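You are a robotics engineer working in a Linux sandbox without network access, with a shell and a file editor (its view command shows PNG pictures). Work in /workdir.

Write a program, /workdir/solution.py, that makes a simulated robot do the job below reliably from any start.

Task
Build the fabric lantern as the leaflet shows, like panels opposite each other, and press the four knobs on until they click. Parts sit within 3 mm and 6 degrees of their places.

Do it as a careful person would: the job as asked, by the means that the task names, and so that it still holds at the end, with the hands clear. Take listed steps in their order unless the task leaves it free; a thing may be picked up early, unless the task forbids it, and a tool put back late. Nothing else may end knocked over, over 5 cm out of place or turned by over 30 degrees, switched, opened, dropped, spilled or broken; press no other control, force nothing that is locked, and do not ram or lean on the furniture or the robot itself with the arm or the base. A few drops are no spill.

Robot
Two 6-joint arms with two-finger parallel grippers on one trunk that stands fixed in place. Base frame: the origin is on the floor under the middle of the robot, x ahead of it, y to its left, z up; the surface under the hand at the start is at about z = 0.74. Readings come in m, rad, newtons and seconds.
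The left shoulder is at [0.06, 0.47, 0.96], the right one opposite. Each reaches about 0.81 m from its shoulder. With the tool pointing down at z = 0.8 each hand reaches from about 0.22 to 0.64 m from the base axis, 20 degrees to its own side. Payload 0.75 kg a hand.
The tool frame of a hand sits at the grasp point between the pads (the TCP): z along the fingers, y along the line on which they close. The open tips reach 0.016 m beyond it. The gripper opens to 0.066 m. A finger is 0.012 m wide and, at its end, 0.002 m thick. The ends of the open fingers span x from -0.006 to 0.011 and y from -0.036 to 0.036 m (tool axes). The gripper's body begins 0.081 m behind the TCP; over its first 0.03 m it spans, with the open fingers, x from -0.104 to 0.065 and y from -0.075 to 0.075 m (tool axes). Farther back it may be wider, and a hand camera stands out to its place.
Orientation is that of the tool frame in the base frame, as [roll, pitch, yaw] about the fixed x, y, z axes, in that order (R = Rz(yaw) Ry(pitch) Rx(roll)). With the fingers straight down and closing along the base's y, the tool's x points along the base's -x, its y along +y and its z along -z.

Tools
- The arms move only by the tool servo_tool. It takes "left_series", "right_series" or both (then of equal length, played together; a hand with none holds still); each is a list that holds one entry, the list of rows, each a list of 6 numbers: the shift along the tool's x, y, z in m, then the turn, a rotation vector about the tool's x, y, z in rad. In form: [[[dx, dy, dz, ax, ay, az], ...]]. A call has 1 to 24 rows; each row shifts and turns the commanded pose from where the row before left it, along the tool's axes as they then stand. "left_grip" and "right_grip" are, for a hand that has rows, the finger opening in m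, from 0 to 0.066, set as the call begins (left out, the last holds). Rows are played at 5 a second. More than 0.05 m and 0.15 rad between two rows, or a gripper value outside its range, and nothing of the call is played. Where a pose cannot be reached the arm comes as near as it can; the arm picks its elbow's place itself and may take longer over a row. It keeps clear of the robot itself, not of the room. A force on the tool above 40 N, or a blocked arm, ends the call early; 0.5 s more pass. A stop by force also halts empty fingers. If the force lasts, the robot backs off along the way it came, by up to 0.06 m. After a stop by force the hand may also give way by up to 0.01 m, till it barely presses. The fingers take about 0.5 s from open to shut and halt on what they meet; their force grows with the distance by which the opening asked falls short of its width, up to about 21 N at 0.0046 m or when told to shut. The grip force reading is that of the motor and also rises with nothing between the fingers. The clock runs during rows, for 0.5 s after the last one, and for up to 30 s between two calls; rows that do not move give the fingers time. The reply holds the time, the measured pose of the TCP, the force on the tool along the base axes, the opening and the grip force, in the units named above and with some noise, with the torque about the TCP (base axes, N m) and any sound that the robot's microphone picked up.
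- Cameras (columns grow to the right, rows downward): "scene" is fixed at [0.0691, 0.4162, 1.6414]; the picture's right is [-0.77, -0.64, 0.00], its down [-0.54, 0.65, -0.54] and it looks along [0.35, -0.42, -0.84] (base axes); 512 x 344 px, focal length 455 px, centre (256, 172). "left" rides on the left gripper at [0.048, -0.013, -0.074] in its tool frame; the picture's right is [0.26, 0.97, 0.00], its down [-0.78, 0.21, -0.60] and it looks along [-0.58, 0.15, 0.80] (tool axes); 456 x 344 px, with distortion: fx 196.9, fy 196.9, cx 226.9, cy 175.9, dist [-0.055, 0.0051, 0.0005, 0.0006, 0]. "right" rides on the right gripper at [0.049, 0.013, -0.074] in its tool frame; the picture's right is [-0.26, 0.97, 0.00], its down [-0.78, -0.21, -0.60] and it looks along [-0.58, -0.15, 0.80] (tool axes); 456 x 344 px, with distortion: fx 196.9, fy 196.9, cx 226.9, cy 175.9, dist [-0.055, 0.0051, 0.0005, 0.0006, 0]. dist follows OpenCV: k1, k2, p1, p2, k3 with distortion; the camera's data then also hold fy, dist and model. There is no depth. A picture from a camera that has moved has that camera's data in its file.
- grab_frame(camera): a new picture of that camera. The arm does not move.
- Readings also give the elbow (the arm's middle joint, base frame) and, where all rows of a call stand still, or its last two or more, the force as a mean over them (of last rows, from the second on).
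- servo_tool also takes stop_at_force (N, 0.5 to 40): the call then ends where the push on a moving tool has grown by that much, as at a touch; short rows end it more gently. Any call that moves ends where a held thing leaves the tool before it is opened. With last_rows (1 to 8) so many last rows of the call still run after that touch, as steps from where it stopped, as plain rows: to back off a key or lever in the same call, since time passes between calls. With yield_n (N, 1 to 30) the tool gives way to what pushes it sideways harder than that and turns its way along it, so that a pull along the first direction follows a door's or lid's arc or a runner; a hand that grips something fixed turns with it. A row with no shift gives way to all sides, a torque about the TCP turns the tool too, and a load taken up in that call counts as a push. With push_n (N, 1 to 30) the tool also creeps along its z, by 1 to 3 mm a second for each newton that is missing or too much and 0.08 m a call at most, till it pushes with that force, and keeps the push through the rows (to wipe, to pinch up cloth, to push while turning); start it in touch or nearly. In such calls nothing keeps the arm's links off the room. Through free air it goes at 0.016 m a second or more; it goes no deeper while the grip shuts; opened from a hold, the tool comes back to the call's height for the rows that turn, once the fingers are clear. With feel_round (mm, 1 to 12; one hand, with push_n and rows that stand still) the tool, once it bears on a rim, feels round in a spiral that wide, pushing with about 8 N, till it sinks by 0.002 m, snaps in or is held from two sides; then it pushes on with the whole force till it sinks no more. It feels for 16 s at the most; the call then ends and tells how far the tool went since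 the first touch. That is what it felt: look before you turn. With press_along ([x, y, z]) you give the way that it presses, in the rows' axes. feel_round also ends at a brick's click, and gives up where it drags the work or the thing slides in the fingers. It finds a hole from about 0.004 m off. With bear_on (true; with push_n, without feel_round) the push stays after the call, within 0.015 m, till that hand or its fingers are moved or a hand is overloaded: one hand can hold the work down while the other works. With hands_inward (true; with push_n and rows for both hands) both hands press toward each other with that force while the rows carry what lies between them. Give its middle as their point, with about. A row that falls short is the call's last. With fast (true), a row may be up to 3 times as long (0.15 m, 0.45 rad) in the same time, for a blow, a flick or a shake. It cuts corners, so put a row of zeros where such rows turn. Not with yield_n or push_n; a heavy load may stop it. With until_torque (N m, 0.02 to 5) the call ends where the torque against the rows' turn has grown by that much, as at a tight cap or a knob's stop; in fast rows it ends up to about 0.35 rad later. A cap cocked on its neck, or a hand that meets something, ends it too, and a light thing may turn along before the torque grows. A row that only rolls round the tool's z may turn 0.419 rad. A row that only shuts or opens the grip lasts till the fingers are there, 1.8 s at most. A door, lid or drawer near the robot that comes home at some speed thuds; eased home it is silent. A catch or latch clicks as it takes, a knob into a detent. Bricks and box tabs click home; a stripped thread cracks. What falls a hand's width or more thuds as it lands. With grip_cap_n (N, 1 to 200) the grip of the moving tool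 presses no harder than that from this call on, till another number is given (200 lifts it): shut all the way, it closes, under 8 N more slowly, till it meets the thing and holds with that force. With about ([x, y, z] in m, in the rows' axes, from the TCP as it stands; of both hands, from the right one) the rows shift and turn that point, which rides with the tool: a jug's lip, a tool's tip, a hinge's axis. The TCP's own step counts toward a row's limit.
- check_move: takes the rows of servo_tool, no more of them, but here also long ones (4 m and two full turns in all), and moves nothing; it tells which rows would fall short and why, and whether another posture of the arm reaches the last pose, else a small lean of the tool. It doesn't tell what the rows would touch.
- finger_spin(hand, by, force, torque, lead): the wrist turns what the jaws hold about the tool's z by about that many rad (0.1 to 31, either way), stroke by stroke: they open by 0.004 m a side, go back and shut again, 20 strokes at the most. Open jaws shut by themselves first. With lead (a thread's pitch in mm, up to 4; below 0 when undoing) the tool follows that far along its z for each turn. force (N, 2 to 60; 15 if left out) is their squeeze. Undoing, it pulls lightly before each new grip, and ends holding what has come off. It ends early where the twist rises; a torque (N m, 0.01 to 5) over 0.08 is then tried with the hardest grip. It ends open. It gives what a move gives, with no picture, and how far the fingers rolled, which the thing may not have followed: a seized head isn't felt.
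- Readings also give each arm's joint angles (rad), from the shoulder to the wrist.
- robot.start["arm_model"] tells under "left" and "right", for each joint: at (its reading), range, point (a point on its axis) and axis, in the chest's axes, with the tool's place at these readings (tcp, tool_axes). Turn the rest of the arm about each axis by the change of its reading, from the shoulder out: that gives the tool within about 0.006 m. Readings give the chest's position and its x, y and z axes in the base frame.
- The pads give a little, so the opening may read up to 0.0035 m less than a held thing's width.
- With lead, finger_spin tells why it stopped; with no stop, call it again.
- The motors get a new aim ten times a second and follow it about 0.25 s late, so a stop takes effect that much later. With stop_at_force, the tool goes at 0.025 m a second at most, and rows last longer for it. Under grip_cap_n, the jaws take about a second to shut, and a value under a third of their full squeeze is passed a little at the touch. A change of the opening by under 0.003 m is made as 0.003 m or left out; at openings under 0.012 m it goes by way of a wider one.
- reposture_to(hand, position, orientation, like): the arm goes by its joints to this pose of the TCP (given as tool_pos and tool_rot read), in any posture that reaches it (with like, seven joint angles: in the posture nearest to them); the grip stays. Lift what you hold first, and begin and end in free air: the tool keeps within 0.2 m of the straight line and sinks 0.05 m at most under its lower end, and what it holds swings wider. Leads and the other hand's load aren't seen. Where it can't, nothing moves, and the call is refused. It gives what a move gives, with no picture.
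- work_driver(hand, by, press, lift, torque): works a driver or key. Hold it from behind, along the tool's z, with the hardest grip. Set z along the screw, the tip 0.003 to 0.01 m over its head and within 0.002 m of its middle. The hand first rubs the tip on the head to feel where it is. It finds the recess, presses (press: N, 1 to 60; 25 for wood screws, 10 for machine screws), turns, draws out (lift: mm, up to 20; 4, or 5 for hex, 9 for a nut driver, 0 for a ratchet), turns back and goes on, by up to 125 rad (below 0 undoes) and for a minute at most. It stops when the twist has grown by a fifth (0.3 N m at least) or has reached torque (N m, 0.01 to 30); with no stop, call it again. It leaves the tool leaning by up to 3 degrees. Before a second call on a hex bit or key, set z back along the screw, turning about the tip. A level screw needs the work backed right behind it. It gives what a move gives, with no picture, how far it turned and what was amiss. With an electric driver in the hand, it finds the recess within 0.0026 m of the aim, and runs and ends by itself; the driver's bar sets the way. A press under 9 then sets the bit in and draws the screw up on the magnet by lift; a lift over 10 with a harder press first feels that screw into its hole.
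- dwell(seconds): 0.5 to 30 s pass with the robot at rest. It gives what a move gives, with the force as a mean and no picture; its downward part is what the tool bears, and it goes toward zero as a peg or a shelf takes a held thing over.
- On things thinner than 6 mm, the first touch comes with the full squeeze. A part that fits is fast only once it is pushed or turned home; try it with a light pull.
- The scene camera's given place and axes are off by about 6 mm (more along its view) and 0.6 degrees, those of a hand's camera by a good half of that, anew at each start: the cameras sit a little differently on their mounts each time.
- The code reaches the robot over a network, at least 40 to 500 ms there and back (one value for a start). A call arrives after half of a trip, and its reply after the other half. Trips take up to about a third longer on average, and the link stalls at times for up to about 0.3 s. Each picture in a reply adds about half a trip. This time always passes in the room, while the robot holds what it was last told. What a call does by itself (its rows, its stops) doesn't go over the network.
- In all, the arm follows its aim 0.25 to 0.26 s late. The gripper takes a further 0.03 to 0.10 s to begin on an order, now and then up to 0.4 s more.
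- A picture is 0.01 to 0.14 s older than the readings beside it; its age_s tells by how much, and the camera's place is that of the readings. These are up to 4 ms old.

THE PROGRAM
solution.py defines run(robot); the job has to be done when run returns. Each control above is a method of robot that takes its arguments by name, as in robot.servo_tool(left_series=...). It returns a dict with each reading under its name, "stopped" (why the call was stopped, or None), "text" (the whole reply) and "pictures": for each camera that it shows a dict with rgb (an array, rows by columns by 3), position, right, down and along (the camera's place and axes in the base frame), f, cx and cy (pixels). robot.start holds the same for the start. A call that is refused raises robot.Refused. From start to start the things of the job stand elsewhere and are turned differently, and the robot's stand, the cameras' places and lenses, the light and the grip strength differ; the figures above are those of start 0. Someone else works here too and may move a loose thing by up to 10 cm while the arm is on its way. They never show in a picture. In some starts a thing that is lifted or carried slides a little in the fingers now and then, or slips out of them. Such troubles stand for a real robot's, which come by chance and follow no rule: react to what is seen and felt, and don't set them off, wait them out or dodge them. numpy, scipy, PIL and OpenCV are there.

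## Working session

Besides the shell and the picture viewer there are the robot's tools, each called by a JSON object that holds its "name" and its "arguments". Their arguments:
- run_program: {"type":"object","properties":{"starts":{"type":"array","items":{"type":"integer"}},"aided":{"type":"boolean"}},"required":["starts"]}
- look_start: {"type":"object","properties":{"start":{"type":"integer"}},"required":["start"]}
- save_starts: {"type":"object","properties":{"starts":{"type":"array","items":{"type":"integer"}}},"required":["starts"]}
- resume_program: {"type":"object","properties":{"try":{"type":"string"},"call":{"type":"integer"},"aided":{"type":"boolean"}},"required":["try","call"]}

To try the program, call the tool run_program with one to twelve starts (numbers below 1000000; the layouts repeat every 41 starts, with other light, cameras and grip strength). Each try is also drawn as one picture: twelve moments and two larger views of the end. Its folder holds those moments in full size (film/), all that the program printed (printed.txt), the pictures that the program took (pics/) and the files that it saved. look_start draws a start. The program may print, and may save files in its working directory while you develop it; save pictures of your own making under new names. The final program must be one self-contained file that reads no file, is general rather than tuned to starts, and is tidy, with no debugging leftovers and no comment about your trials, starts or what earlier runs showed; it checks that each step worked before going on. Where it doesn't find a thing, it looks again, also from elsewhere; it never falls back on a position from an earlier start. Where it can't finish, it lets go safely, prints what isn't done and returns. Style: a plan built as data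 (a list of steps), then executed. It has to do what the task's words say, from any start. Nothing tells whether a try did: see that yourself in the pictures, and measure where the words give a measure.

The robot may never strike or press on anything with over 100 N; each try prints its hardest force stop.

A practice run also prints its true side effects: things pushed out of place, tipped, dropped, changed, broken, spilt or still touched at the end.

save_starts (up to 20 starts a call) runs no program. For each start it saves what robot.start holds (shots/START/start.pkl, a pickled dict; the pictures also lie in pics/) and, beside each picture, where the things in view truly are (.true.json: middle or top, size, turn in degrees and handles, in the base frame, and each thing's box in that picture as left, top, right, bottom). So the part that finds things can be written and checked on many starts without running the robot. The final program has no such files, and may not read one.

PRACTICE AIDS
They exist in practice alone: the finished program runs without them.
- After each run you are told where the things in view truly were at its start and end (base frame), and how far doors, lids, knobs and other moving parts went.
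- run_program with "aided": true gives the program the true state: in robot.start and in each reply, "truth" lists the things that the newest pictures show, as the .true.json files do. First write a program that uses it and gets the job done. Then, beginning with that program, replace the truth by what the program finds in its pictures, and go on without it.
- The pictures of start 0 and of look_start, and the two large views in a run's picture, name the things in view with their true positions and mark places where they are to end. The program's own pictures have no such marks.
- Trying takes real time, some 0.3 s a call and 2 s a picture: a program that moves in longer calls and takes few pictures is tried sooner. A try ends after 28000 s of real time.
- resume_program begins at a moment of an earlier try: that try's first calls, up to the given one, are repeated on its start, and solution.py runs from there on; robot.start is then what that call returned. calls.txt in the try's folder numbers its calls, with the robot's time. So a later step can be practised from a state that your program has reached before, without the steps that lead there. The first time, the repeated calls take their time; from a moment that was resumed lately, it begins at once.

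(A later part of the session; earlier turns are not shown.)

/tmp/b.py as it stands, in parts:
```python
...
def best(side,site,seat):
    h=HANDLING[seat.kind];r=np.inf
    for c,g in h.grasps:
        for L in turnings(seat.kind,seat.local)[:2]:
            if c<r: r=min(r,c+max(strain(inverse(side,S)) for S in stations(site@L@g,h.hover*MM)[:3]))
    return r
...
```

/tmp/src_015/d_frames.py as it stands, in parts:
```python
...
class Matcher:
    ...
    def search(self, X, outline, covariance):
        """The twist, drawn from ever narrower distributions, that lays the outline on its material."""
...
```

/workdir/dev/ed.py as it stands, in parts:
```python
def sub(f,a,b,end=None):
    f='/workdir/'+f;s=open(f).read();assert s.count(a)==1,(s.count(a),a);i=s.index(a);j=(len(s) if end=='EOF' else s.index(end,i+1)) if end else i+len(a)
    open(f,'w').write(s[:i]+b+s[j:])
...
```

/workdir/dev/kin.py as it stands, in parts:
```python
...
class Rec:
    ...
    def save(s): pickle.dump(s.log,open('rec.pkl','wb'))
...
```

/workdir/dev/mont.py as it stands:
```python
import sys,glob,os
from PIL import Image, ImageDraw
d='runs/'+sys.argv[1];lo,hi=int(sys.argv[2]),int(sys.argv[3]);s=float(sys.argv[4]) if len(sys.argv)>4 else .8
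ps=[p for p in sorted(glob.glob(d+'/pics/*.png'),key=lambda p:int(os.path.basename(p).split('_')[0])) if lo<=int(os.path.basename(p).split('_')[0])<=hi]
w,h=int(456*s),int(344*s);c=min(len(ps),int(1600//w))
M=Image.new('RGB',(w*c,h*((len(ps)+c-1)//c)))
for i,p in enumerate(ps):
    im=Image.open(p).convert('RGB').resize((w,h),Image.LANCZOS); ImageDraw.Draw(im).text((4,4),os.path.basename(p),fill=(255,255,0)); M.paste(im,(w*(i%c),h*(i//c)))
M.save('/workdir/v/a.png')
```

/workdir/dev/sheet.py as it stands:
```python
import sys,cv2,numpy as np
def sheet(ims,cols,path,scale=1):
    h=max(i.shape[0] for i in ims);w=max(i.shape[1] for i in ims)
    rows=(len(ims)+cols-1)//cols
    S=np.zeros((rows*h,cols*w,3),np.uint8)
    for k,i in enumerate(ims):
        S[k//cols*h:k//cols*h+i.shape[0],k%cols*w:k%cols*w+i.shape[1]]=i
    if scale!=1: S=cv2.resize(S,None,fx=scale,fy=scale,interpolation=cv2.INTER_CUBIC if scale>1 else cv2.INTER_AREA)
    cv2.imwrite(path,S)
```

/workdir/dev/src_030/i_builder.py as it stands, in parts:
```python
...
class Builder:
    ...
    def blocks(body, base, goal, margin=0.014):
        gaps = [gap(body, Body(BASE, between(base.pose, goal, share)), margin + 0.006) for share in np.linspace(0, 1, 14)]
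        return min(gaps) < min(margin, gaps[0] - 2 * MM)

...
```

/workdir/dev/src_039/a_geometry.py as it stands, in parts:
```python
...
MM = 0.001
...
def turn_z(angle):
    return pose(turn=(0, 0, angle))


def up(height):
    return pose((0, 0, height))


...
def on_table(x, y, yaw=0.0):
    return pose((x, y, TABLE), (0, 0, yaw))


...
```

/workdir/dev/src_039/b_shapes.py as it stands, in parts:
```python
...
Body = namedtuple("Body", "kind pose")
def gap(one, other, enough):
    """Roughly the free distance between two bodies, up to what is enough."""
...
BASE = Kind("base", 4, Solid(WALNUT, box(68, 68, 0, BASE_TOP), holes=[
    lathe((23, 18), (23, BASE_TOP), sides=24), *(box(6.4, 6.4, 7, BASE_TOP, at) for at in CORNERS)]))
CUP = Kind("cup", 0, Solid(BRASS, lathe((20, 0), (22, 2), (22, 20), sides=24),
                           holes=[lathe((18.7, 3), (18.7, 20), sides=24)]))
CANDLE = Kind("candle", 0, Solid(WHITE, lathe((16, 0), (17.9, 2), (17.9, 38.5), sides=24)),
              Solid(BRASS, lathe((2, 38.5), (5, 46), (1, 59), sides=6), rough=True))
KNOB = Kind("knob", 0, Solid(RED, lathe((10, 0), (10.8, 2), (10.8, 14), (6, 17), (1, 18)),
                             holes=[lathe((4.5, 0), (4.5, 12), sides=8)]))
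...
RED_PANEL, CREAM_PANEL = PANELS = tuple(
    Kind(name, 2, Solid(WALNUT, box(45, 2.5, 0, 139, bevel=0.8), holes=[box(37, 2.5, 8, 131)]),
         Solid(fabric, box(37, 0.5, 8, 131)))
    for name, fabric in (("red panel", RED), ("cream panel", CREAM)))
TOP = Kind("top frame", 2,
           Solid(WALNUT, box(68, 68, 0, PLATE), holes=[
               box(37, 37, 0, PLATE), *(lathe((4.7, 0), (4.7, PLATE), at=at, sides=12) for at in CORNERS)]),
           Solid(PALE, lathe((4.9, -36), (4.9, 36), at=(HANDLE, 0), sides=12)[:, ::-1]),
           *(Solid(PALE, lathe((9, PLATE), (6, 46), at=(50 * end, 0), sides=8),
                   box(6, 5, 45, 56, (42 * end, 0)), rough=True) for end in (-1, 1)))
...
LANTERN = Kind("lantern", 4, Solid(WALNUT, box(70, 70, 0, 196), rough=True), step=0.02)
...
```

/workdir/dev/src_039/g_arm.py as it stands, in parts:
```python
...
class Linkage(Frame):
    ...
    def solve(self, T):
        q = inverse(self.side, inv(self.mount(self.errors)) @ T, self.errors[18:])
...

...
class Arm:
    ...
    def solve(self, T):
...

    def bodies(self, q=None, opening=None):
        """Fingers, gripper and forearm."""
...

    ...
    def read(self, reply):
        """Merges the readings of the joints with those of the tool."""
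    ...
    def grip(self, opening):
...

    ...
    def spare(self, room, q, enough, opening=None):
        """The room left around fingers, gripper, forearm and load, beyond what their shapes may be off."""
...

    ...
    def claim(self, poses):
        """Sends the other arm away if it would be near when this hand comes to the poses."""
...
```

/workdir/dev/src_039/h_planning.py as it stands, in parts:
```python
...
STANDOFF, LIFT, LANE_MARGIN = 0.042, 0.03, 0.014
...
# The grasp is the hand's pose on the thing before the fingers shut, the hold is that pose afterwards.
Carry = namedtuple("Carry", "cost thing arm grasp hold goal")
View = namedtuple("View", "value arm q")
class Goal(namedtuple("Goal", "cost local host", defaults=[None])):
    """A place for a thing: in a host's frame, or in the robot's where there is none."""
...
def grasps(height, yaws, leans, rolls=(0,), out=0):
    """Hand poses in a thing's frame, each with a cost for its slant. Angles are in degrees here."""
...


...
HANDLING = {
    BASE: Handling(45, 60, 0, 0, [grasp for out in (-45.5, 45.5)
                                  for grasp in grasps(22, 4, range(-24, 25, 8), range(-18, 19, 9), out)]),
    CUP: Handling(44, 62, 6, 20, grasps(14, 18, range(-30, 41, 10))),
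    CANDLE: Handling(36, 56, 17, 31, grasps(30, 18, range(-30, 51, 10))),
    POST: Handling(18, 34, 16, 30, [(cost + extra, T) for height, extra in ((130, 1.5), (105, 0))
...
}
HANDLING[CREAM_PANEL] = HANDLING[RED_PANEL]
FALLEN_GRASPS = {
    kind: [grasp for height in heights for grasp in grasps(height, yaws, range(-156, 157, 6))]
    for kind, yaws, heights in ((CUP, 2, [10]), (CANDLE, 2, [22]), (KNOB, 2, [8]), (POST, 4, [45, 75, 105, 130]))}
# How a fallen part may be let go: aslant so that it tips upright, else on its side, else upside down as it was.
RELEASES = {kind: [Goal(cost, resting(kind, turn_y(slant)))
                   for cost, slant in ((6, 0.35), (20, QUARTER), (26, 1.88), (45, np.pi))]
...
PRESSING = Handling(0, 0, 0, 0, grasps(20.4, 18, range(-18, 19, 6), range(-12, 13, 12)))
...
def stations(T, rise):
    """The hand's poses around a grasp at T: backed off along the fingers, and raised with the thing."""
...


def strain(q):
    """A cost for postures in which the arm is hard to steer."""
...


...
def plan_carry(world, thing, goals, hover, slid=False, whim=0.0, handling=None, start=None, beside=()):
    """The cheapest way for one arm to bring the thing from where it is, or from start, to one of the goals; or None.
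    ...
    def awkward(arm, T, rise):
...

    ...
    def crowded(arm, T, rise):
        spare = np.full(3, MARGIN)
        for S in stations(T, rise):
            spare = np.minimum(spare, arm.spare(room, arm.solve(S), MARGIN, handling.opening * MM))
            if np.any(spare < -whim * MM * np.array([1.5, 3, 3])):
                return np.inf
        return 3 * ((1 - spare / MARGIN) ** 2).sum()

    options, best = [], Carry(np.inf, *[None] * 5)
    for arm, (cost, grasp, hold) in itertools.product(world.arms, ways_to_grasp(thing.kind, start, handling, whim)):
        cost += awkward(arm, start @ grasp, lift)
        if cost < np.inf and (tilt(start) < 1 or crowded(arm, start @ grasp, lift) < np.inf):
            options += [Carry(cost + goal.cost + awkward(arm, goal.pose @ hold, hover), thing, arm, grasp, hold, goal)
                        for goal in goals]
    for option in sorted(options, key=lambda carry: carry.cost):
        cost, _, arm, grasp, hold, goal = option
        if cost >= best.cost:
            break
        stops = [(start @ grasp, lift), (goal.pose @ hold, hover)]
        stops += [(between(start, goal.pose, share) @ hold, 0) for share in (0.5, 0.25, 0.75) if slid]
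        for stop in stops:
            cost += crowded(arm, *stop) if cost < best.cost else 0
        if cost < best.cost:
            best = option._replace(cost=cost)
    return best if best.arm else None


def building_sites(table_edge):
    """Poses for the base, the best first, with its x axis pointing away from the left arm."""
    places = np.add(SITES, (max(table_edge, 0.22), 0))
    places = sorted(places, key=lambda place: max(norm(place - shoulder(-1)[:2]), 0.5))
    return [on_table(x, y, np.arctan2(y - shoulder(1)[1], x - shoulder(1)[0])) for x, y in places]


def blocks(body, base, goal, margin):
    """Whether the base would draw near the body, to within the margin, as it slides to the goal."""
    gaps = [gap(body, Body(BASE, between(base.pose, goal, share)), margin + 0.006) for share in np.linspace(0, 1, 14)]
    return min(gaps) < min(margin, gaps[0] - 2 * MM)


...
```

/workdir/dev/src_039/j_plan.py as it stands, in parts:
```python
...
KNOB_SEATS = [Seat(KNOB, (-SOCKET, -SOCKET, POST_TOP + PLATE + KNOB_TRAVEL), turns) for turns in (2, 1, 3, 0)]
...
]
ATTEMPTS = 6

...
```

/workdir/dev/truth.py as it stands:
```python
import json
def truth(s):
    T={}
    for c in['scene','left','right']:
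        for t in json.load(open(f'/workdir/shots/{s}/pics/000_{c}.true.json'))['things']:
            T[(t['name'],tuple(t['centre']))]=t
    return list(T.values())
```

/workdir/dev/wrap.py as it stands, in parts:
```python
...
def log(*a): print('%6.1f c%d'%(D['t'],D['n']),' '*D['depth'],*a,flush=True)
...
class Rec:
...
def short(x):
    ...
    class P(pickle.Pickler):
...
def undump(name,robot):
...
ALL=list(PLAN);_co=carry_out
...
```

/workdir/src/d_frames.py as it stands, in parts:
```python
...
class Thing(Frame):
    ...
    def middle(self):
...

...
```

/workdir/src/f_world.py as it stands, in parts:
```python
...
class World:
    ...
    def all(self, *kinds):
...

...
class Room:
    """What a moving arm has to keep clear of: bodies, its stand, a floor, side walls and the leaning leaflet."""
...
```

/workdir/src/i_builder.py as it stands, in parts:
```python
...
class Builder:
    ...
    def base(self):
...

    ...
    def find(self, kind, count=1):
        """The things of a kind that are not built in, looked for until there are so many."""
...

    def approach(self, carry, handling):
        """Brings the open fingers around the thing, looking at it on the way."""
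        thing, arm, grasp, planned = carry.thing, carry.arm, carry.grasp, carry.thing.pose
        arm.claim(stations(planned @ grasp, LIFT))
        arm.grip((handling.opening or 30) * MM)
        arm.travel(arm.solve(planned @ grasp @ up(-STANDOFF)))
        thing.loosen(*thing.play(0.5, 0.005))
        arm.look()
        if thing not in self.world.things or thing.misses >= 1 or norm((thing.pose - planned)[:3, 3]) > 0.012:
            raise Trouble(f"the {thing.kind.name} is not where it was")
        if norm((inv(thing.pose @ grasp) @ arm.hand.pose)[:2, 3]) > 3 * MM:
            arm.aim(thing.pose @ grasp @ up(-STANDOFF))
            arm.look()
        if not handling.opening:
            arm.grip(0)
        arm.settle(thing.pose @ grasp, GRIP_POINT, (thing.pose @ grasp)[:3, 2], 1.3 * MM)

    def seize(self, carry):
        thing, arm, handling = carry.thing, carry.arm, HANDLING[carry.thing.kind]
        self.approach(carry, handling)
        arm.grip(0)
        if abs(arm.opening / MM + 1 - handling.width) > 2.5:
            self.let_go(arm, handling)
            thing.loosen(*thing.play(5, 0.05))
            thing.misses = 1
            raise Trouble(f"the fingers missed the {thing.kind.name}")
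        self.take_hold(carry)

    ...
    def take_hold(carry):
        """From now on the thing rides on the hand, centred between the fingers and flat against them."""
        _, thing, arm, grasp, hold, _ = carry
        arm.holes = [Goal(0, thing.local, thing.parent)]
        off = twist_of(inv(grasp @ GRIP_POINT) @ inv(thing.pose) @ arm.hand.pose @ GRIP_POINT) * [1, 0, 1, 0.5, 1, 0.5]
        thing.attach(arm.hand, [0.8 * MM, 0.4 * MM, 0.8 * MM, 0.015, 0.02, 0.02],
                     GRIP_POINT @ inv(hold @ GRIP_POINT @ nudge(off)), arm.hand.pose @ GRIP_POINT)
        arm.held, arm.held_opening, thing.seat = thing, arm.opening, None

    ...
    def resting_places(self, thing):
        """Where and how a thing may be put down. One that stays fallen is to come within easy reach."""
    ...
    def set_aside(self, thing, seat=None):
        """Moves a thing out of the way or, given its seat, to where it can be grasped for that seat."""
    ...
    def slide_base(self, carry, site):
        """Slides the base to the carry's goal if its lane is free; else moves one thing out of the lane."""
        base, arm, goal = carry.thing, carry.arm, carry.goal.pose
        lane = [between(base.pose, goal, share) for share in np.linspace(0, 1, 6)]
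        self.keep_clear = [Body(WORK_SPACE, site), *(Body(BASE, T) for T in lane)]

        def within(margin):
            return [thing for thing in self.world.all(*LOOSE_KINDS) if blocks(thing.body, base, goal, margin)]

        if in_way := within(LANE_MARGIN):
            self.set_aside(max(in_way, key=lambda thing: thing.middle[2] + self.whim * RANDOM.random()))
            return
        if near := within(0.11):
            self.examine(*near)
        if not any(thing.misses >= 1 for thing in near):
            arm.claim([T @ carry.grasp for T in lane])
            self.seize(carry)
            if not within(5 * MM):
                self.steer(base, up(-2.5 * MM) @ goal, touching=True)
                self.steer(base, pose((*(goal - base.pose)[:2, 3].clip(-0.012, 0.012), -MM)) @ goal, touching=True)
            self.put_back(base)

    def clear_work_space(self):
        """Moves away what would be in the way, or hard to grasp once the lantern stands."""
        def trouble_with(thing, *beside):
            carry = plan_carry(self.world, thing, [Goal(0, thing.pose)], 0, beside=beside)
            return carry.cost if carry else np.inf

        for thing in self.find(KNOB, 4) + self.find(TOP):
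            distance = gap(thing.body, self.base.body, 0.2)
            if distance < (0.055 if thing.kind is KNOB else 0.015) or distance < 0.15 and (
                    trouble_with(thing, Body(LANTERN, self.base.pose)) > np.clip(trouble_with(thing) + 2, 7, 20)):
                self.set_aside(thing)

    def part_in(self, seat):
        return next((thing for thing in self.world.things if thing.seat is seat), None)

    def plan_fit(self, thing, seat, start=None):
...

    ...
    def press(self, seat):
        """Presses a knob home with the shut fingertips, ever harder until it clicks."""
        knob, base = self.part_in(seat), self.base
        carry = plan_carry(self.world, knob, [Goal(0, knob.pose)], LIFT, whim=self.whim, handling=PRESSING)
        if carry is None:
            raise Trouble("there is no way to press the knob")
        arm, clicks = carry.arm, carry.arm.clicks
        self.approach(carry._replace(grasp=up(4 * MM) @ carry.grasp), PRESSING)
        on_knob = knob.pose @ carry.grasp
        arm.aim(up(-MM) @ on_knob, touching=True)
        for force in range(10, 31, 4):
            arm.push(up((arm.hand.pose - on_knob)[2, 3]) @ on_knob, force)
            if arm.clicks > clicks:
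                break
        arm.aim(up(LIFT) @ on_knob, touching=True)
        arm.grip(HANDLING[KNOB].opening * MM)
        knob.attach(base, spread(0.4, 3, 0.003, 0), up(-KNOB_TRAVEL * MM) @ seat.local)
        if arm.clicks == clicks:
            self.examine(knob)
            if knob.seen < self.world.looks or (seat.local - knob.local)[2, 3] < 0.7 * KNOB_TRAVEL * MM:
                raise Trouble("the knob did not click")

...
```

View /workdir/runs/043_start236/film.png

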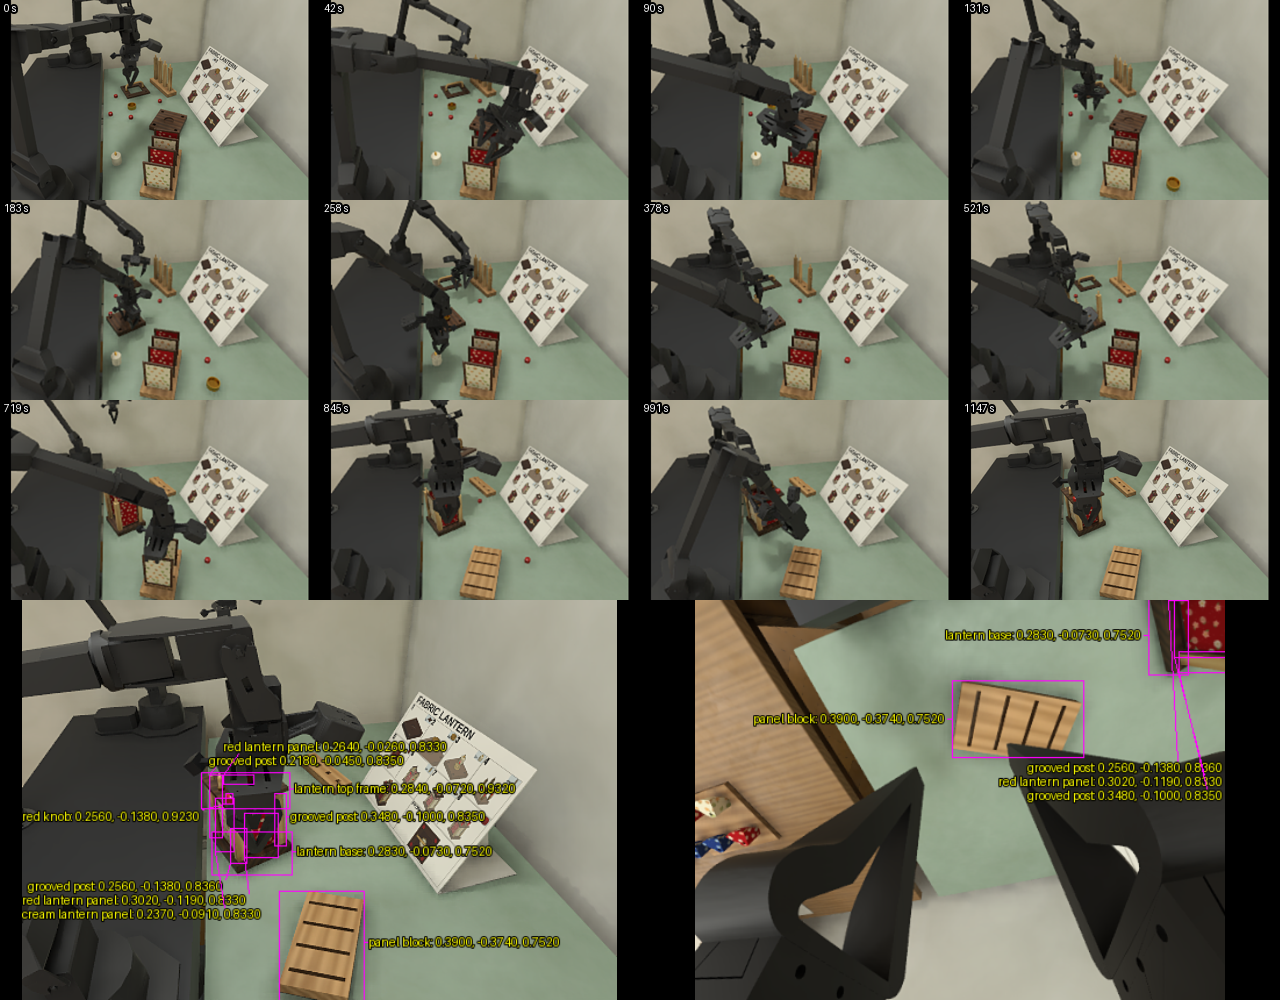

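```bash
cd /workdir; cat dev/ld.py; cat > dev/q18.py <<'E'
import glob
for _f in sorted(glob.glob('/workdir/src/*.py')): exec(compile(open(_f).read(),_f,'exec'))
exec(open('/workdir/dev/wrap.py').read())
for ck in (34,143,551):
    b=undump('/workdir/runs/043_start236/ck%d.pkl'%ck,None);w=b.world
    k=min(w.all(KNOB),key=lambda t:norm(t.middle[:2]-[.221,.003]))
    print(ck,short(k),'gap',gap(k.body,w.all(BASE)[0].body,1),'edge',w.table_edge)
    for op in (40,31):
        for whim in (0,1,3):
            c=plan_carry(w,k,[Goal(0,k.pose)],0,whim=whim,handling=HANDLING[KNOB]._replace(opening=op));print('  ',op,whim,c and short(c))
    for whim in (0,1,3):
        c=plan_carry(w,k,[Goal(0,k.pose)],0,whim=whim,handling=HANDLING[KNOB]._replace(opening=31,grasps=grasps(9.5,18,range(-48,57,8))));print('  lean',whim,c and short(c))
E
OMP_NUM_THREADS=1 python dev/q18.py
```

```text
import glob
for _f in sorted(glob.glob('/workdir/src/*.py'))+['/workdir/dev/tools.py']: exec(compile(open(_f).read(),_f,'exec'))
from sheet import sheet
from truth import truth
34 knob[221.   3. 749.] gap 0.20520741635854003 edge 0.2
   40 0 knob[221.   3. 749.] left cost 10.1 lean 32 goal [221.   3. 740.]
   40 1 knob[221.   3. 749.] right cost 10.0 lean 32 goal [221.   3. 740.]
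   40 3 knob[221.   3. 749.] right cost 10.4 lean 32 goal [221.   3. 740.]
   31 0 knob[221.   3. 749.] left cost 10.1 lean 32 goal [221.   3. 740.]
   31 1 knob[221.   3. 749.] right cost 10.5 lean 32 goal [221.   3. 740.]
   31 3 None
  lean 0 knob[221.   3. 749.] left cost 10.1 lean 32 goal [221.   3. 740.]
  lean 1 knob[221.   3. 749.] right cost 10.7 lean 32 goal [221.   3. 740.]
  lean 3 None
143 knob[221.   3. 749.] gap 0.01478869265101243 edge 0.2
   40 0 None
   40 1 None
   40 3 None
   31 0 None
   31 1 None
   31 3 None
  lean 0 None
  lean 1 None
  lean 3 None
551 knob[221.   3. 749.] gap 0.0141443011823916 edge 0.2
   40 0 None
   40 1 None
   40 3 None
   31 0 None
   31 1 None
   31 3 None
  lean 0 None
  lean 1 None
  lean 3 None
```

```bash
cd /workdir; cat > dev/q18.py <<'E'
import glob
for _f in sorted(glob.glob('/workdir/src/*.py')): exec(compile(open(_f).read(),_f,'exec'))
exec(open('/workdir/dev/wrap.py').read())
for ck in (34,143):
    b=undump('/workdir/runs/043_start236/ck%d.pkl'%ck,None);w=b.world
    k=min(w.all(KNOB),key=lambda t:norm(t.middle[:2]-[.221,.003]))
    room=Room(w,w.bodies(k));P=on_table(*k.middle[:2])
    for arm in b.arms:
      for op in (40,31)[:1+(ck>100)]:
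        R=[]
        for yaw in range(0,360,5):
            for lean in range(-56,57,8):
                T=P@turn_z(np.radians(yaw))@grasps(9.5,1,[lean])[0][1]
                S=stations(T,0);qs=[arm.solve(s) for s in S];st=max(strain(q) for q in qs)
                if st<np.inf:
                    sp=np.min([arm.spare(room,q,.02,op*MM) for q in qs],0)*1e3
                    R.append((min(sp),yaw,lean,round(st,1),sp))
        R.sort(key=lambda r:-r[0]);print(ck,arm.name,op,len(R),sum(r[0]>0 for r in R))
        for r in R[:7]: print('   ',*r[1:])
E
OMP_NUM_THREADS=1 python dev/q18.py; sed -n '125,152p' src/b_shapes.py; grep -n "^MARGIN\|MARGIN =\|MARGIN," src/g_arm.py | head -3
```

```text
34 left 40 750 27
    195 24 1.1 [ 2.4  3.8 20. ]
    190 24 1.1 [ 2.4  3.8 20. ]
    185 24 1.1 [ 2.4  3.8 20. ]
    180 24 1.1 [ 2.4  3.8 20. ]
    175 24 1.1 [ 2.4  3.8 20. ]
    170 24 1.1 [ 2.4  3.8 20. ]
    165 24 1.1 [ 2.4  3.6 20. ]
34 right 40 741 34
    165 24 1.1 [ 2.4  3.6 20. ]
    170 24 1.1 [ 2.4  3.8 20. ]
    175 24 1.1 [ 2.4  3.8 20. ]
    180 24 1.1 [ 2.4  3.8 20. ]
    185 24 1.1 [ 2.4  3.8 20. ]
    190 24 1.1 [ 2.4  3.8 20. ]
    195 24 1.1 [ 2.4  3.8 20. ]
143 left 40 748 0
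    225 48 3.4 [-1.6 -0.4 20. ]
    220 40 2.4 [-3.5 -2.4 20. ]
    40 -40 1.9 [-4.1 -0.4 20. ]
    220 48 3.1 [-4.2  3.3 20. ]
    35 -40 1.7 [-5.2  1.5 20. ]
    30 -32 1.2 [-6.1 -5.5 20. ]
    45 -40 2.2 [-3.2 -6.1 20. ]
143 left 31 748 0
    225 48 3.4 [ 1.2 -0.4 20. ]
    220 48 3.1 [-0.4  3.3 20. ]
    40 -40 1.9 [-0.4 -0.4 20. ]
    35 -40 1.7 [-1.   1.5 20. ]
    220 40 2.4 [ 0.4 -2.4 20. ]
    215 40 2.3 [-2.6  4.4 20. ]
    30 -40 1.6 [-3.   3.9 20. ]
143 right 40 739 0
    200 24 1.1 [-6.9  1.  20. ]
    205 24 1.3 [-7.1 -5.2 20. ]
    195 16 1.0 [-7.9 -5.4 20. ]
    165 16 0.8 [-7.9 -5.4 20. ]
    170 16 0.8 [-7.9 -3.2 20. ]
    175 16 0.8 [-7.9 -3.2 20. ]
    180 16 0.9 [-7.9 -2.1 20. ]
143 right 31 739 0
    205 24 1.3 [-4.2 -5.2 20. ]
    185 16 0.9 [-5.2 -3.2 20. ]
    175 16 0.8 [-5.3 -3.2 20. ]
    200 24 1.1 [-5.3  1.  20. ]
    195 16 1.0 [-4.9 -5.4 20. ]
    190 16 0.9 [-5.4 -3.2 20. ]
    170 16 0.8 [-5.5 -3.2 20. ]
           *(Solid(PALE, lathe((9, PLATE), (6, 46), at=(50 * end, 0), sides=8),
                   box(6, 5, 45, 56, (42 * end, 0)), rough=True) for end in (-1, 1)))
RACK_TOP, STAND_FRONT = 24, 190
POST_RACK = Kind("post rack", 2, Solid(PALE, box(105, 30, 0, RACK_TOP)))
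PANEL_RACK = Kind("panel rack", 2, Solid(PALE, box(100, 55, 0, RACK_TOP)))
STAND = Kind("robot's stand", 1, Solid(BLACK, box(STAND_FRONT, 620, 40, 112), rough=True), step=0.05)
LANTERN = Kind("lantern", 4, Solid(WALNUT, box(70, 70, 0, 196), rough=True), step=0.02)
WORK_SPACE = Kind("work space", 4, Solid(GREEN, box(120, 120, 0, 220), rough=True), step=0.05)
FOREARM_SHAPE = Kind("forearm", 1, Solid(BLACK, box(38, 38, -30, 330), rough=True), step=0.025)
GRIPPER_BODY = Kind("gripper", 1, Solid(BLACK, box(33, 76, -112, -74), rough=True),
                    Solid(BLACK, box(18, 30, -120, -62, (52, 0)), rough=True),
                    Solid(BLACK, box(38, 28, -150, -81, (-68, 0)), rough=True),
                    Solid(BLACK, box(38, 42, -220, -100), rough=True), step=0.012)
FINGER_HULL = [(-3.5, 0, 17), (8.5, 0, 17), (-3.5, 3, 17), (8.5, 3.5, 17), (-21.5, 4, -35), (-21.5, 22, -35),
               (16, 18, -18), (28, 4, -42), (28, 30, -42), (-30, 4, -70), (-30, 32, -70), (28, 32, -70), (28, 8, -70)]
FINGER_EDGES = [(-2.2, 0, 16.4), (-20.47, 5.05, -35), (7.7, 0, 16.4), (7.6, 2.53, 16.4), (14.72, 16.99, -18)]
GRIP_POINT = pose((2.7 * MM, 0, 14 * MM))


def finger_shapes(corners, opening, rough):
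    finger = np.array(corners) + [0, opening / MM / 2, 0]
    return Kind("fingers", 1, *(Solid(BLACK, finger * [1, sign, 1], rough=rough) for sign in (1, -1)))


@functools.lru_cache(maxsize=None)
def finger_hull(opening_mm):
    return finger_shapes(FINGER_HULL, max(opening_mm, 0) * MM, True)

11:MARGIN = 0.015
```

```bash
cd /workdir; cat runs/03[0-9]_*/log.txt runs/04[03]_*/log.txt runs/04[12]_*/printed.txt 2>/dev/null | grep -v "^ *[0-9.]* c[0-9]" | grep ": " | sed 's/^[^:]*: //' | cut -c1-60| sort | uniq -c | sort -rn | head -32; grep -l "missed the base" runs/*/log.txt; for f in $(grep -l "missed the base" runs/0[234]*/log.txt | tail -4); do echo $f; grep -B7 "missed the base" $f | cut -c1-150 | head -16; done
```

```text
     27 there is no way to move the knob
     24 no post was found
     23 the post slipped out of the fingers
     21 no knob was found
     18 the knob slipped out of the fingers
     17 the knob is not where it was
     12 there is no way to move the cream panel
     11 the candle slipped out of the fingers
      7 the top frame slipped out of the fingers
      7 the cup is not where it was
      7 no cup was found
      6 the cup slipped out of the fingers
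      6 the cream panel slipped out of the fingers
      5 there is no way to move the cup
      5 there is no way to bring the post to its seat
      5 no top frame was found
      4 there is no way to move the post
      4 the fingers missed the base
      4 the base slipped out of the fingers
      4 stand post 1 in its socket; stand post 2 in its socket; stan
      4 no panel rack was found
      3 there is no way to move the candle
      3 the knob does not sit in its place
      3 the knob did not click
      2 the post does not sit in its place
      2 the fingers missed the cup
      2 the candle is not where it was
      2 slide cream panel 2 into the grooves; lay the top frame on t
      1 the top frame does not sit in its place
      1 the knob did not enter
      1 the fingers missed the top frame
      1 the cream panel did not enter
runs/035_start35/log.txt
runs/035_start35/log.txt
 174.6 c83    move r 10 [ 502.5 -149.1  754.8] F [-2.4 -2.2  2.2] open 59.5 
 176.8 c84    move r 8 [ 501.7 -148.3  757.3] F [-6.2 -3.9  3. ] open 59.5 
 179.1 c85    move r 8 [ 505.  -145.1  760.5] F [2.2 1.1 2.9] open 59.5 
 180.4 c86    move r 1 [ 503.8 -144.5  758.3] F [4.7 3.4 2.4] open 0.0 
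 180.4 c86    >let_go right 
 182.5 c87     move r 1 [ 504.6 -143.7  757.2] F [ 6.1  4.6 -1.3] open 59.5 
 184.5 c88     move r 6 [ 503.5 -143.2  799.5] F [ 0.3 -0.4 -5.2] open 59.5 
lay the base between the arms: the fingers missed the base
```

```bash
cd /workdir; python dev/mont.py 042_start234 156 250 0.68; awk '$1>=132 && $1<=150' runs/042_start234/calls.txt | tr '\n' ';'
```

```text
132 318.4 s servo_tool;133 320.6 s servo_tool;134 322.0 s servo_tool;135 323.4 s servo_tool;136 325.4 s servo_tool;137 330.4 s servo_tool;138 330.7 s grab_frame;139 336.9 s servo_tool;140 337.9 s servo_tool;141 338.2 s grab_frame;142 341.5 s servo_tool;143 341.8 s grab_frame;144 344.6 s servo_tool;145 344.9 s grab_frame;146 348.7 s servo_tool;147 348.9 s grab_frame;148 351.8 s servo_tool;149 352.1 s grab_frame;150 356.5 s servo_tool;
```

View /workdir/v/a.png

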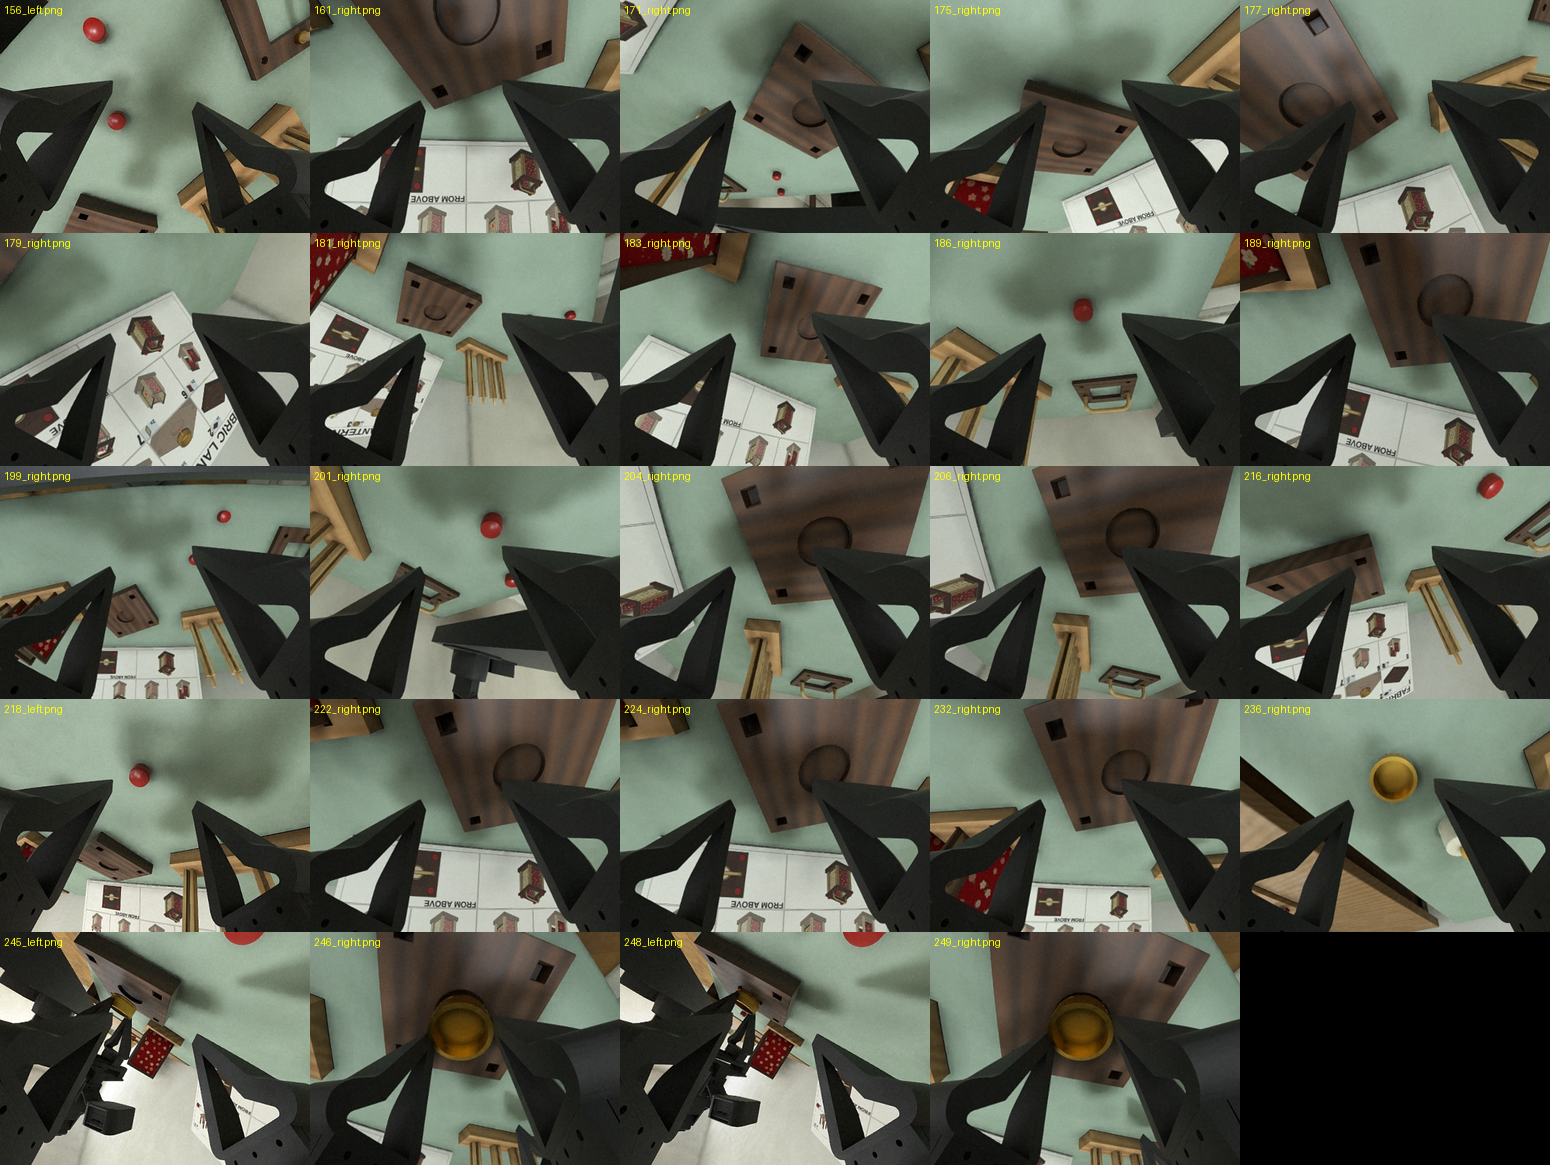

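```bash
cd /workdir; python - <<'E'
import glob,re,collections
C=collections.defaultdict(list)
for f in sorted(glob.glob('runs/0[234]*/log.txt')):
    L=open(f).read().split('\n')
    for i,l in enumerate(L):
        if m:=re.search(r'>seize +base.*cost (\S+) lean (\d+)',l):
            op=next((float(x[1]) for k in L[i:i+20] if (x:=re.search(r'move . 1 .*open (\S+)',k)) and float(x[1])<55),None)
            C[int(m[2])].append(op)
for k in sorted(C): print(k,len(C[k]),sorted(x for x in C[k] if x is not None)[:6],max(x or 0 for x in C[k]))
E
grep -h ">seize  base" runs/035_start35/log.txt; grep -n "^BASE" -A4 src/b_shapes.py | cut -c1-200; sed -n '/    def settle/,/^    def [a-z]*(/p' src/g_arm.py
```

```text
0 102 [0.0, 44.8, 44.8, 44.8, 44.8, 44.8] 45.1
8 40 [44.8, 44.8, 44.8, 44.8, 44.8, 44.8] 45.1
12 2 [45.5, 45.6] 45.6
16 20 [44.8, 44.8, 44.8, 44.8, 44.8, 44.9] 45.1
18 3 [45.4, 45.5, 45.9] 45.9
24 8 [44.8, 44.8, 44.8, 44.8, 44.8, 45.0] 45.0
26 3 [45.5, 45.7, 46.2] 46.2
 166.7 c79   >seize  base[ 478. -109.  752.] right cost 1.1 lean 0 goal [290. -70. 740.]
 201.3 c96   >seize  base[399. -89. 752.] right cost 0.5 lean 8 goal [290. -70. 740.]
104:BASE = Kind("base", 4, Solid(WALNUT, box(68, 68, 0, BASE_TOP), holes=[
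105-    lathe((23, 18), (23, BASE_TOP), sides=24), *(box(6.4, 6.4, 7, BASE_TOP, at) for at in CORNERS)]))
106-CUP = Kind("cup", 0, Solid(BRASS, lathe((20, 0), (22, 2), (22, 20), sides=24),
107-                           holes=[lathe((18.7, 3), (18.7, 20), sides=24)]))
108-CANDLE = Kind("candle", 0, Solid(WHITE, lathe((16, 0), (17.9, 2), (17.9, 38.5), sides=24)),
    def settle(self, T, point, along, tolerance):
        """Comes to T by a short stroke along a direction, repeated until the point ends near enough to its line."""
        goal = self.solve(T)
        stroke = goal - self.solve(pose(-0.01 * along) @ T)
        stroke = np.copysign(np.maximum(abs(stroke), LEAST_STROKE), stroke)
        for learning in (0.4, 0.3, 0.3, 0.2):
            run_up = self.line_to(pose(-0.01 * along) @ T, point)[:-1]
            self.drive([*run_up, *(goal - share * stroke for share in (1, 0.6, 0.3, 0))], 0.25, learning)
            miss = ((self.hand.pose - T) @ point)[:3, 3]
            if norm(np.cross(miss, along)) < tolerance and abs(miss @ along) < 2 * MM:
                return

    def probe(self, drop):
```

```bash
cd /workdir; python - <<'E'
from PIL import Image
import glob
fs=sorted(glob.glob('runs/042_start227/film/*.png'));print(fs[2:6])
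ims=[Image.open(f) for f in fs[2:6]];w,h=ims[0].size
M=Image.new('RGB',(2*w,2*h))
for i,m in enumerate(ims): M.paste(m,(w*(i%2),h*(i//2)))
M.save('v/a.png');print(M.size)
E
```

```text
['runs/042_start227/film/02_81s.png', 'runs/042_start227/film/03_123s.png', 'runs/042_start227/film/04_189s.png', 'runs/042_start227/film/05_244s.png']
(1280, 800)
```

View /workdir/v/a.png

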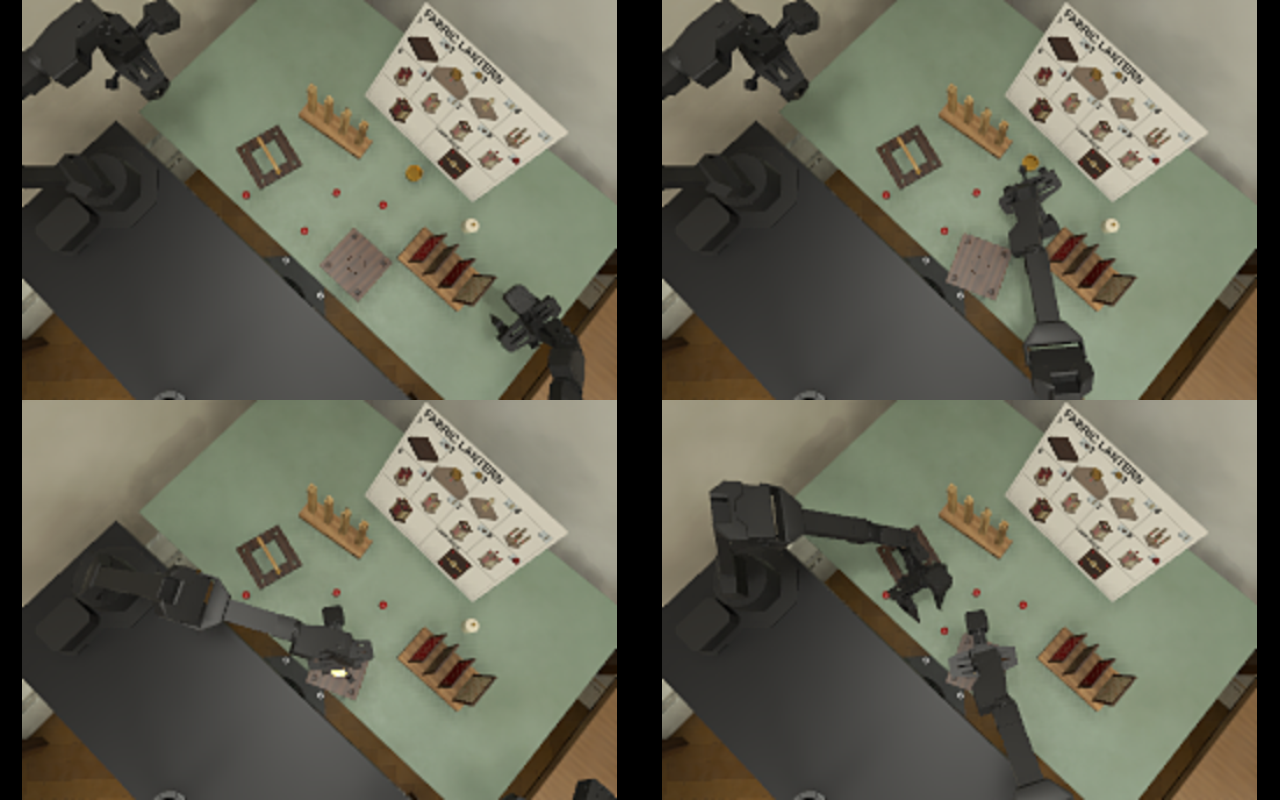

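```bash
cd /workdir; python - <<'E'
exec(open('dev/ed.py').read())
sub(H,'Carry = namedtuple("Carry", "cost thing arm grasp hold goal")','Carry = namedtuple("Carry", "cost thing arm grasp hold goal handling")')
sub(H,"range(-24, 25, 8), range(-18, 19, 9), out)","range(-24, 25, 8), (-9, 0, 9), out)")
sub(H,"""HANDLING[CREAM_PANEL] = HANDLING[RED_PANEL]
""","""HANDLING[CREAM_PANEL] = HANDLING[RED_PANEL]
# A round part in a tight or distant spot is taken with the fingers less open and more aslant.
IN_A_PINCH = {kind: HANDLING[kind]._replace(opening=HANDLING[kind].width + 10,
                                            grasps=grasps(height, 36, range(-48, 73, 8)))
              for kind, height in ((CUP, 14), (CANDLE, 30), (KNOB, 9.5))}
""")
sub(H,"""    options, best = [], Carry(np.inf, *[None] * 5)
""","""    options, best = [], Carry(np.inf, *[None] * 6)
""")
sub(H,"""            options += [Carry(cost + goal.cost + awkward(arm, goal.pose @ hold, hover), thing, arm, grasp, hold, goal)
                        for goal in goals]
    for option in sorted(options, key=lambda carry: carry.cost):
        cost, _, arm, grasp, hold, goal = option
""","""            options += [Carry(cost + goal.cost + awkward(arm, goal.pose @ hold, hover),
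                              thing, arm, grasp, hold, goal, handling) for goal in goals]
    for option in sorted(options, key=lambda carry: carry.cost):
        cost, _, arm, grasp, hold, goal, _ = option
""")
sub(H,"""            best = option._replace(cost=cost)
    return best if best.arm else None
""","""            best = option._replace(cost=cost)
    if not best.arm and whim > 1 and thing.kind in IN_A_PINCH and handling is HANDLING[thing.kind]:
        return plan_carry(world, thing, goals, hover, slid, whim, IN_A_PINCH[thing.kind], start, beside)
    return best if best.arm else None


def grasp_cost(world, thing, *beside):
    \"\"\"How hard a thing is to grasp where it is, if these further bodies stand around.\"\"\"
    carry = plan_carry(world, thing, [Goal(0, thing.pose)], 0, beside=beside)
    return carry.cost if carry else np.inf


def hems_in(world, body, thing):
    \"\"\"Whether a body would make a thing much harder to grasp.\"\"\"
    return gap(thing.body, body, 0.2) < 0.15 and grasp_cost(world, thing, body) > max(grasp_cost(world, thing) + 2, 7)
""")
sub(I,'''    def approach(self, carry, handling):
        """Brings the open fingers around the thing, looking at it on the way."""
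        thing, arm, grasp, planned = carry.thing, carry.arm, carry.grasp, carry.thing.pose
        arm.claim(stations(planned @ grasp, LIFT))
        arm.grip((handling.opening or 30) * MM)
''','''    def approach(self, carry):
        """Brings the open fingers around the thing, looking at it on the way."""
        thing, arm, grasp, planned = carry.thing, carry.arm, carry.grasp, carry.thing.pose
        arm.claim(stations(planned @ grasp, LIFT))
        arm.grip((carry.handling.opening or 30) * MM)
''')
sub(I,"        if not handling.opening:\n","        if not carry.handling.opening:\n")
sub(I,"""        thing, arm, handling = carry.thing, carry.arm, HANDLING[carry.thing.kind]
        self.approach(carry, handling)
""","""        thing, arm, handling = carry.thing, carry.arm, carry.handling
        self.approach(carry)
""")
sub(I,"        _, thing, arm, grasp, hold, _ = carry\n","        thing, arm, grasp, hold = carry.thing, carry.arm, carry.grasp, carry.hold\n")
sub(I,"self.approach(carry._replace(grasp=up(4 * MM) @ carry.grasp), PRESSING)","self.approach(carry._replace(grasp=up(4 * MM) @ carry.grasp))")
sub(I,'''"""Slides the base to the carry's goal if its lane is free; else moves one thing out of the lane."""''',
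 '''"""Slides the base to the carry's goal, or first moves one thing that it would hit or hem in."""''')
sub(I,"""        if in_way := within(LANE_MARGIN):
""","""        if in_way := within(LANE_MARGIN) or [thing for thing in within(0.05)
                                             if self.whim < 3 and hems_in(self.world, Body(BASE, goal), thing)]:
""")
sub(I,'''        def trouble_with(thing, *beside):
''','''        for thing in self.find(KNOB, 4) + self.find(TOP):
            distance = gap(thing.body, self.base.body, 0.2)
            if (distance < (0.055 if thing.kind is KNOB else 0.015)
                    or distance < 0.15 and grasp_cost(self.world, thing) > 20
                    or hems_in(self.world, Body(LANTERN, self.base.pose), thing)):
                self.set_aside(thing)

''','    def part_in')
sub(J,"ATTEMPTS = 6","ATTEMPTS = 8")
E
sed -n '/def clear_work_space/,/def plan_fit/p' src/i_builder.py
cat > dev/q18.py <<'E'
import glob
for _f in sorted(glob.glob('/workdir/src/*.py')): exec(compile(open(_f).read(),_f,'exec'))
exec(open('/workdir/dev/wrap.py').read())
b=undump('/workdir/runs/043_start236/ck34.pkl',None);w=b.world
k=min(w.all(KNOB),key=lambda t:norm(t.middle[:2]-[.221,.003]));site=building_sites(w.table_edge)[0]
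print(blocks(k.body,w.all(BASE)[0],site,.05),hems_in(w,Body(BASE,site),k))
b=undump('/workdir/runs/043_start236/ck143.pkl',None);w=b.world
k=min(w.all(KNOB),key=lambda t:norm(t.middle[:2]-[.221,.003]))
for whim in (2,3,3):
    b.whim=whim;t=time.time();c=plan_carry(w,k,b.resting_places(k),LIFT,whim=whim);print(whim,c and (short(c),c.handling.opening),time.time()-t)
import re
ck=re.search(r'c(\d+) +===== set the cup',open('/workdir/runs/043_start227/log.txt').read())[1]
b=undump('/workdir/runs/043_start227/ck%s.pkl'%ck,None);w=b.world
for kind,seat in ((CUP,ALL[2].arguments[0]),(KNOB,KNOB_SEATS[0])):
  k=w.all(kind)[0]
  for x,y in ((.6,0),(.62,0),(.64,-.01)):
    k.local=on_table(x,y)
    for whim in (0,2):
        b.whim=whim;t=time.time();c=b.plan_fit(k,seat);print(x,y,whim,c and (short(c),c.handling.opening),'%.1f'%(time.time()-t))
        if not c: t=time.time();c=plan_carry(w,k,b.resting_places(k),LIFT,whim=whim);print('    aside',c and (short(c),c.handling.opening),'%.1f'%(time.time()-t))
  k.local=on_table(.3,-.5)
E
OMP_NUM_THREADS=1 python dev/q18.py
```

```text
    def clear_work_space(self):
        """Moves away what would be in the way, or hard to grasp once the lantern stands."""
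        for thing in self.find(KNOB, 4) + self.find(TOP):
            distance = gap(thing.body, self.base.body, 0.2)
            if (distance < (0.055 if thing.kind is KNOB else 0.015)
                    or distance < 0.15 and grasp_cost(self.world, thing) > 20
                    or hems_in(self.world, Body(LANTERN, self.base.pose), thing)):
                self.set_aside(thing)

    def part_in(self, seat):
        return next((thing for thing in self.world.things if thing.seat is seat), None)

    def plan_fit(self, thing, seat, start=None):
True True
2 ('knob[221.   3. 749.] left cost 17.7 lean 40 goal [345. 440. 740.]', 31.6) 10.849490880966187
3 ('knob[221.   3. 749.] left cost 18.0 lean 40 goal [345. 440. 740.]', 31.6) 11.248289823532104
3 ('knob[221.   3. 749.] left cost 26.2 lean 40 goal [345. 440. 740.]', 40) 3.0086355209350586
0.6 0 0 None 0.1
    aside ('cup[600.   0. 750.] right cost 10.9 lean 40 goal [ 495. -460.  740.]', 62) 0.5
0.6 0 2 ('cup[600.   0. 750.] right cost 11.3 lean 40 goal [294. -66. 758.]', 62) 0.1
0.62 0 0 None 0.0
    aside None 0.2
0.62 0 2 ('cup[620.   0. 750.] right cost 17.0 lean 48 goal [294. -66. 758.]', 54) 0.2
0.64 -0.01 0 None 0.0
    aside None 0.2
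0.64 -0.01 2 None 0.1
    aside None 0.3
0.6 0 0 None 0.0
    aside None 0.3
0.6 0 2 ('knob[600.   0. 749.] right cost 10.1 lean 40 goal [359. -93. 916.]', 40) 0.1
0.62 0 0 None 0.0
    aside None 0.2
0.62 0 2 None 0.2
    aside ('knob[620.   0. 749.] right cost 22.1 lean 48 goal [ 295. -285.  740.]', 31.6) 1.0
0.64 -0.01 0 None 0.0
    aside None 0.2
0.64 -0.01 2 None 0.2
    aside None 0.3
```

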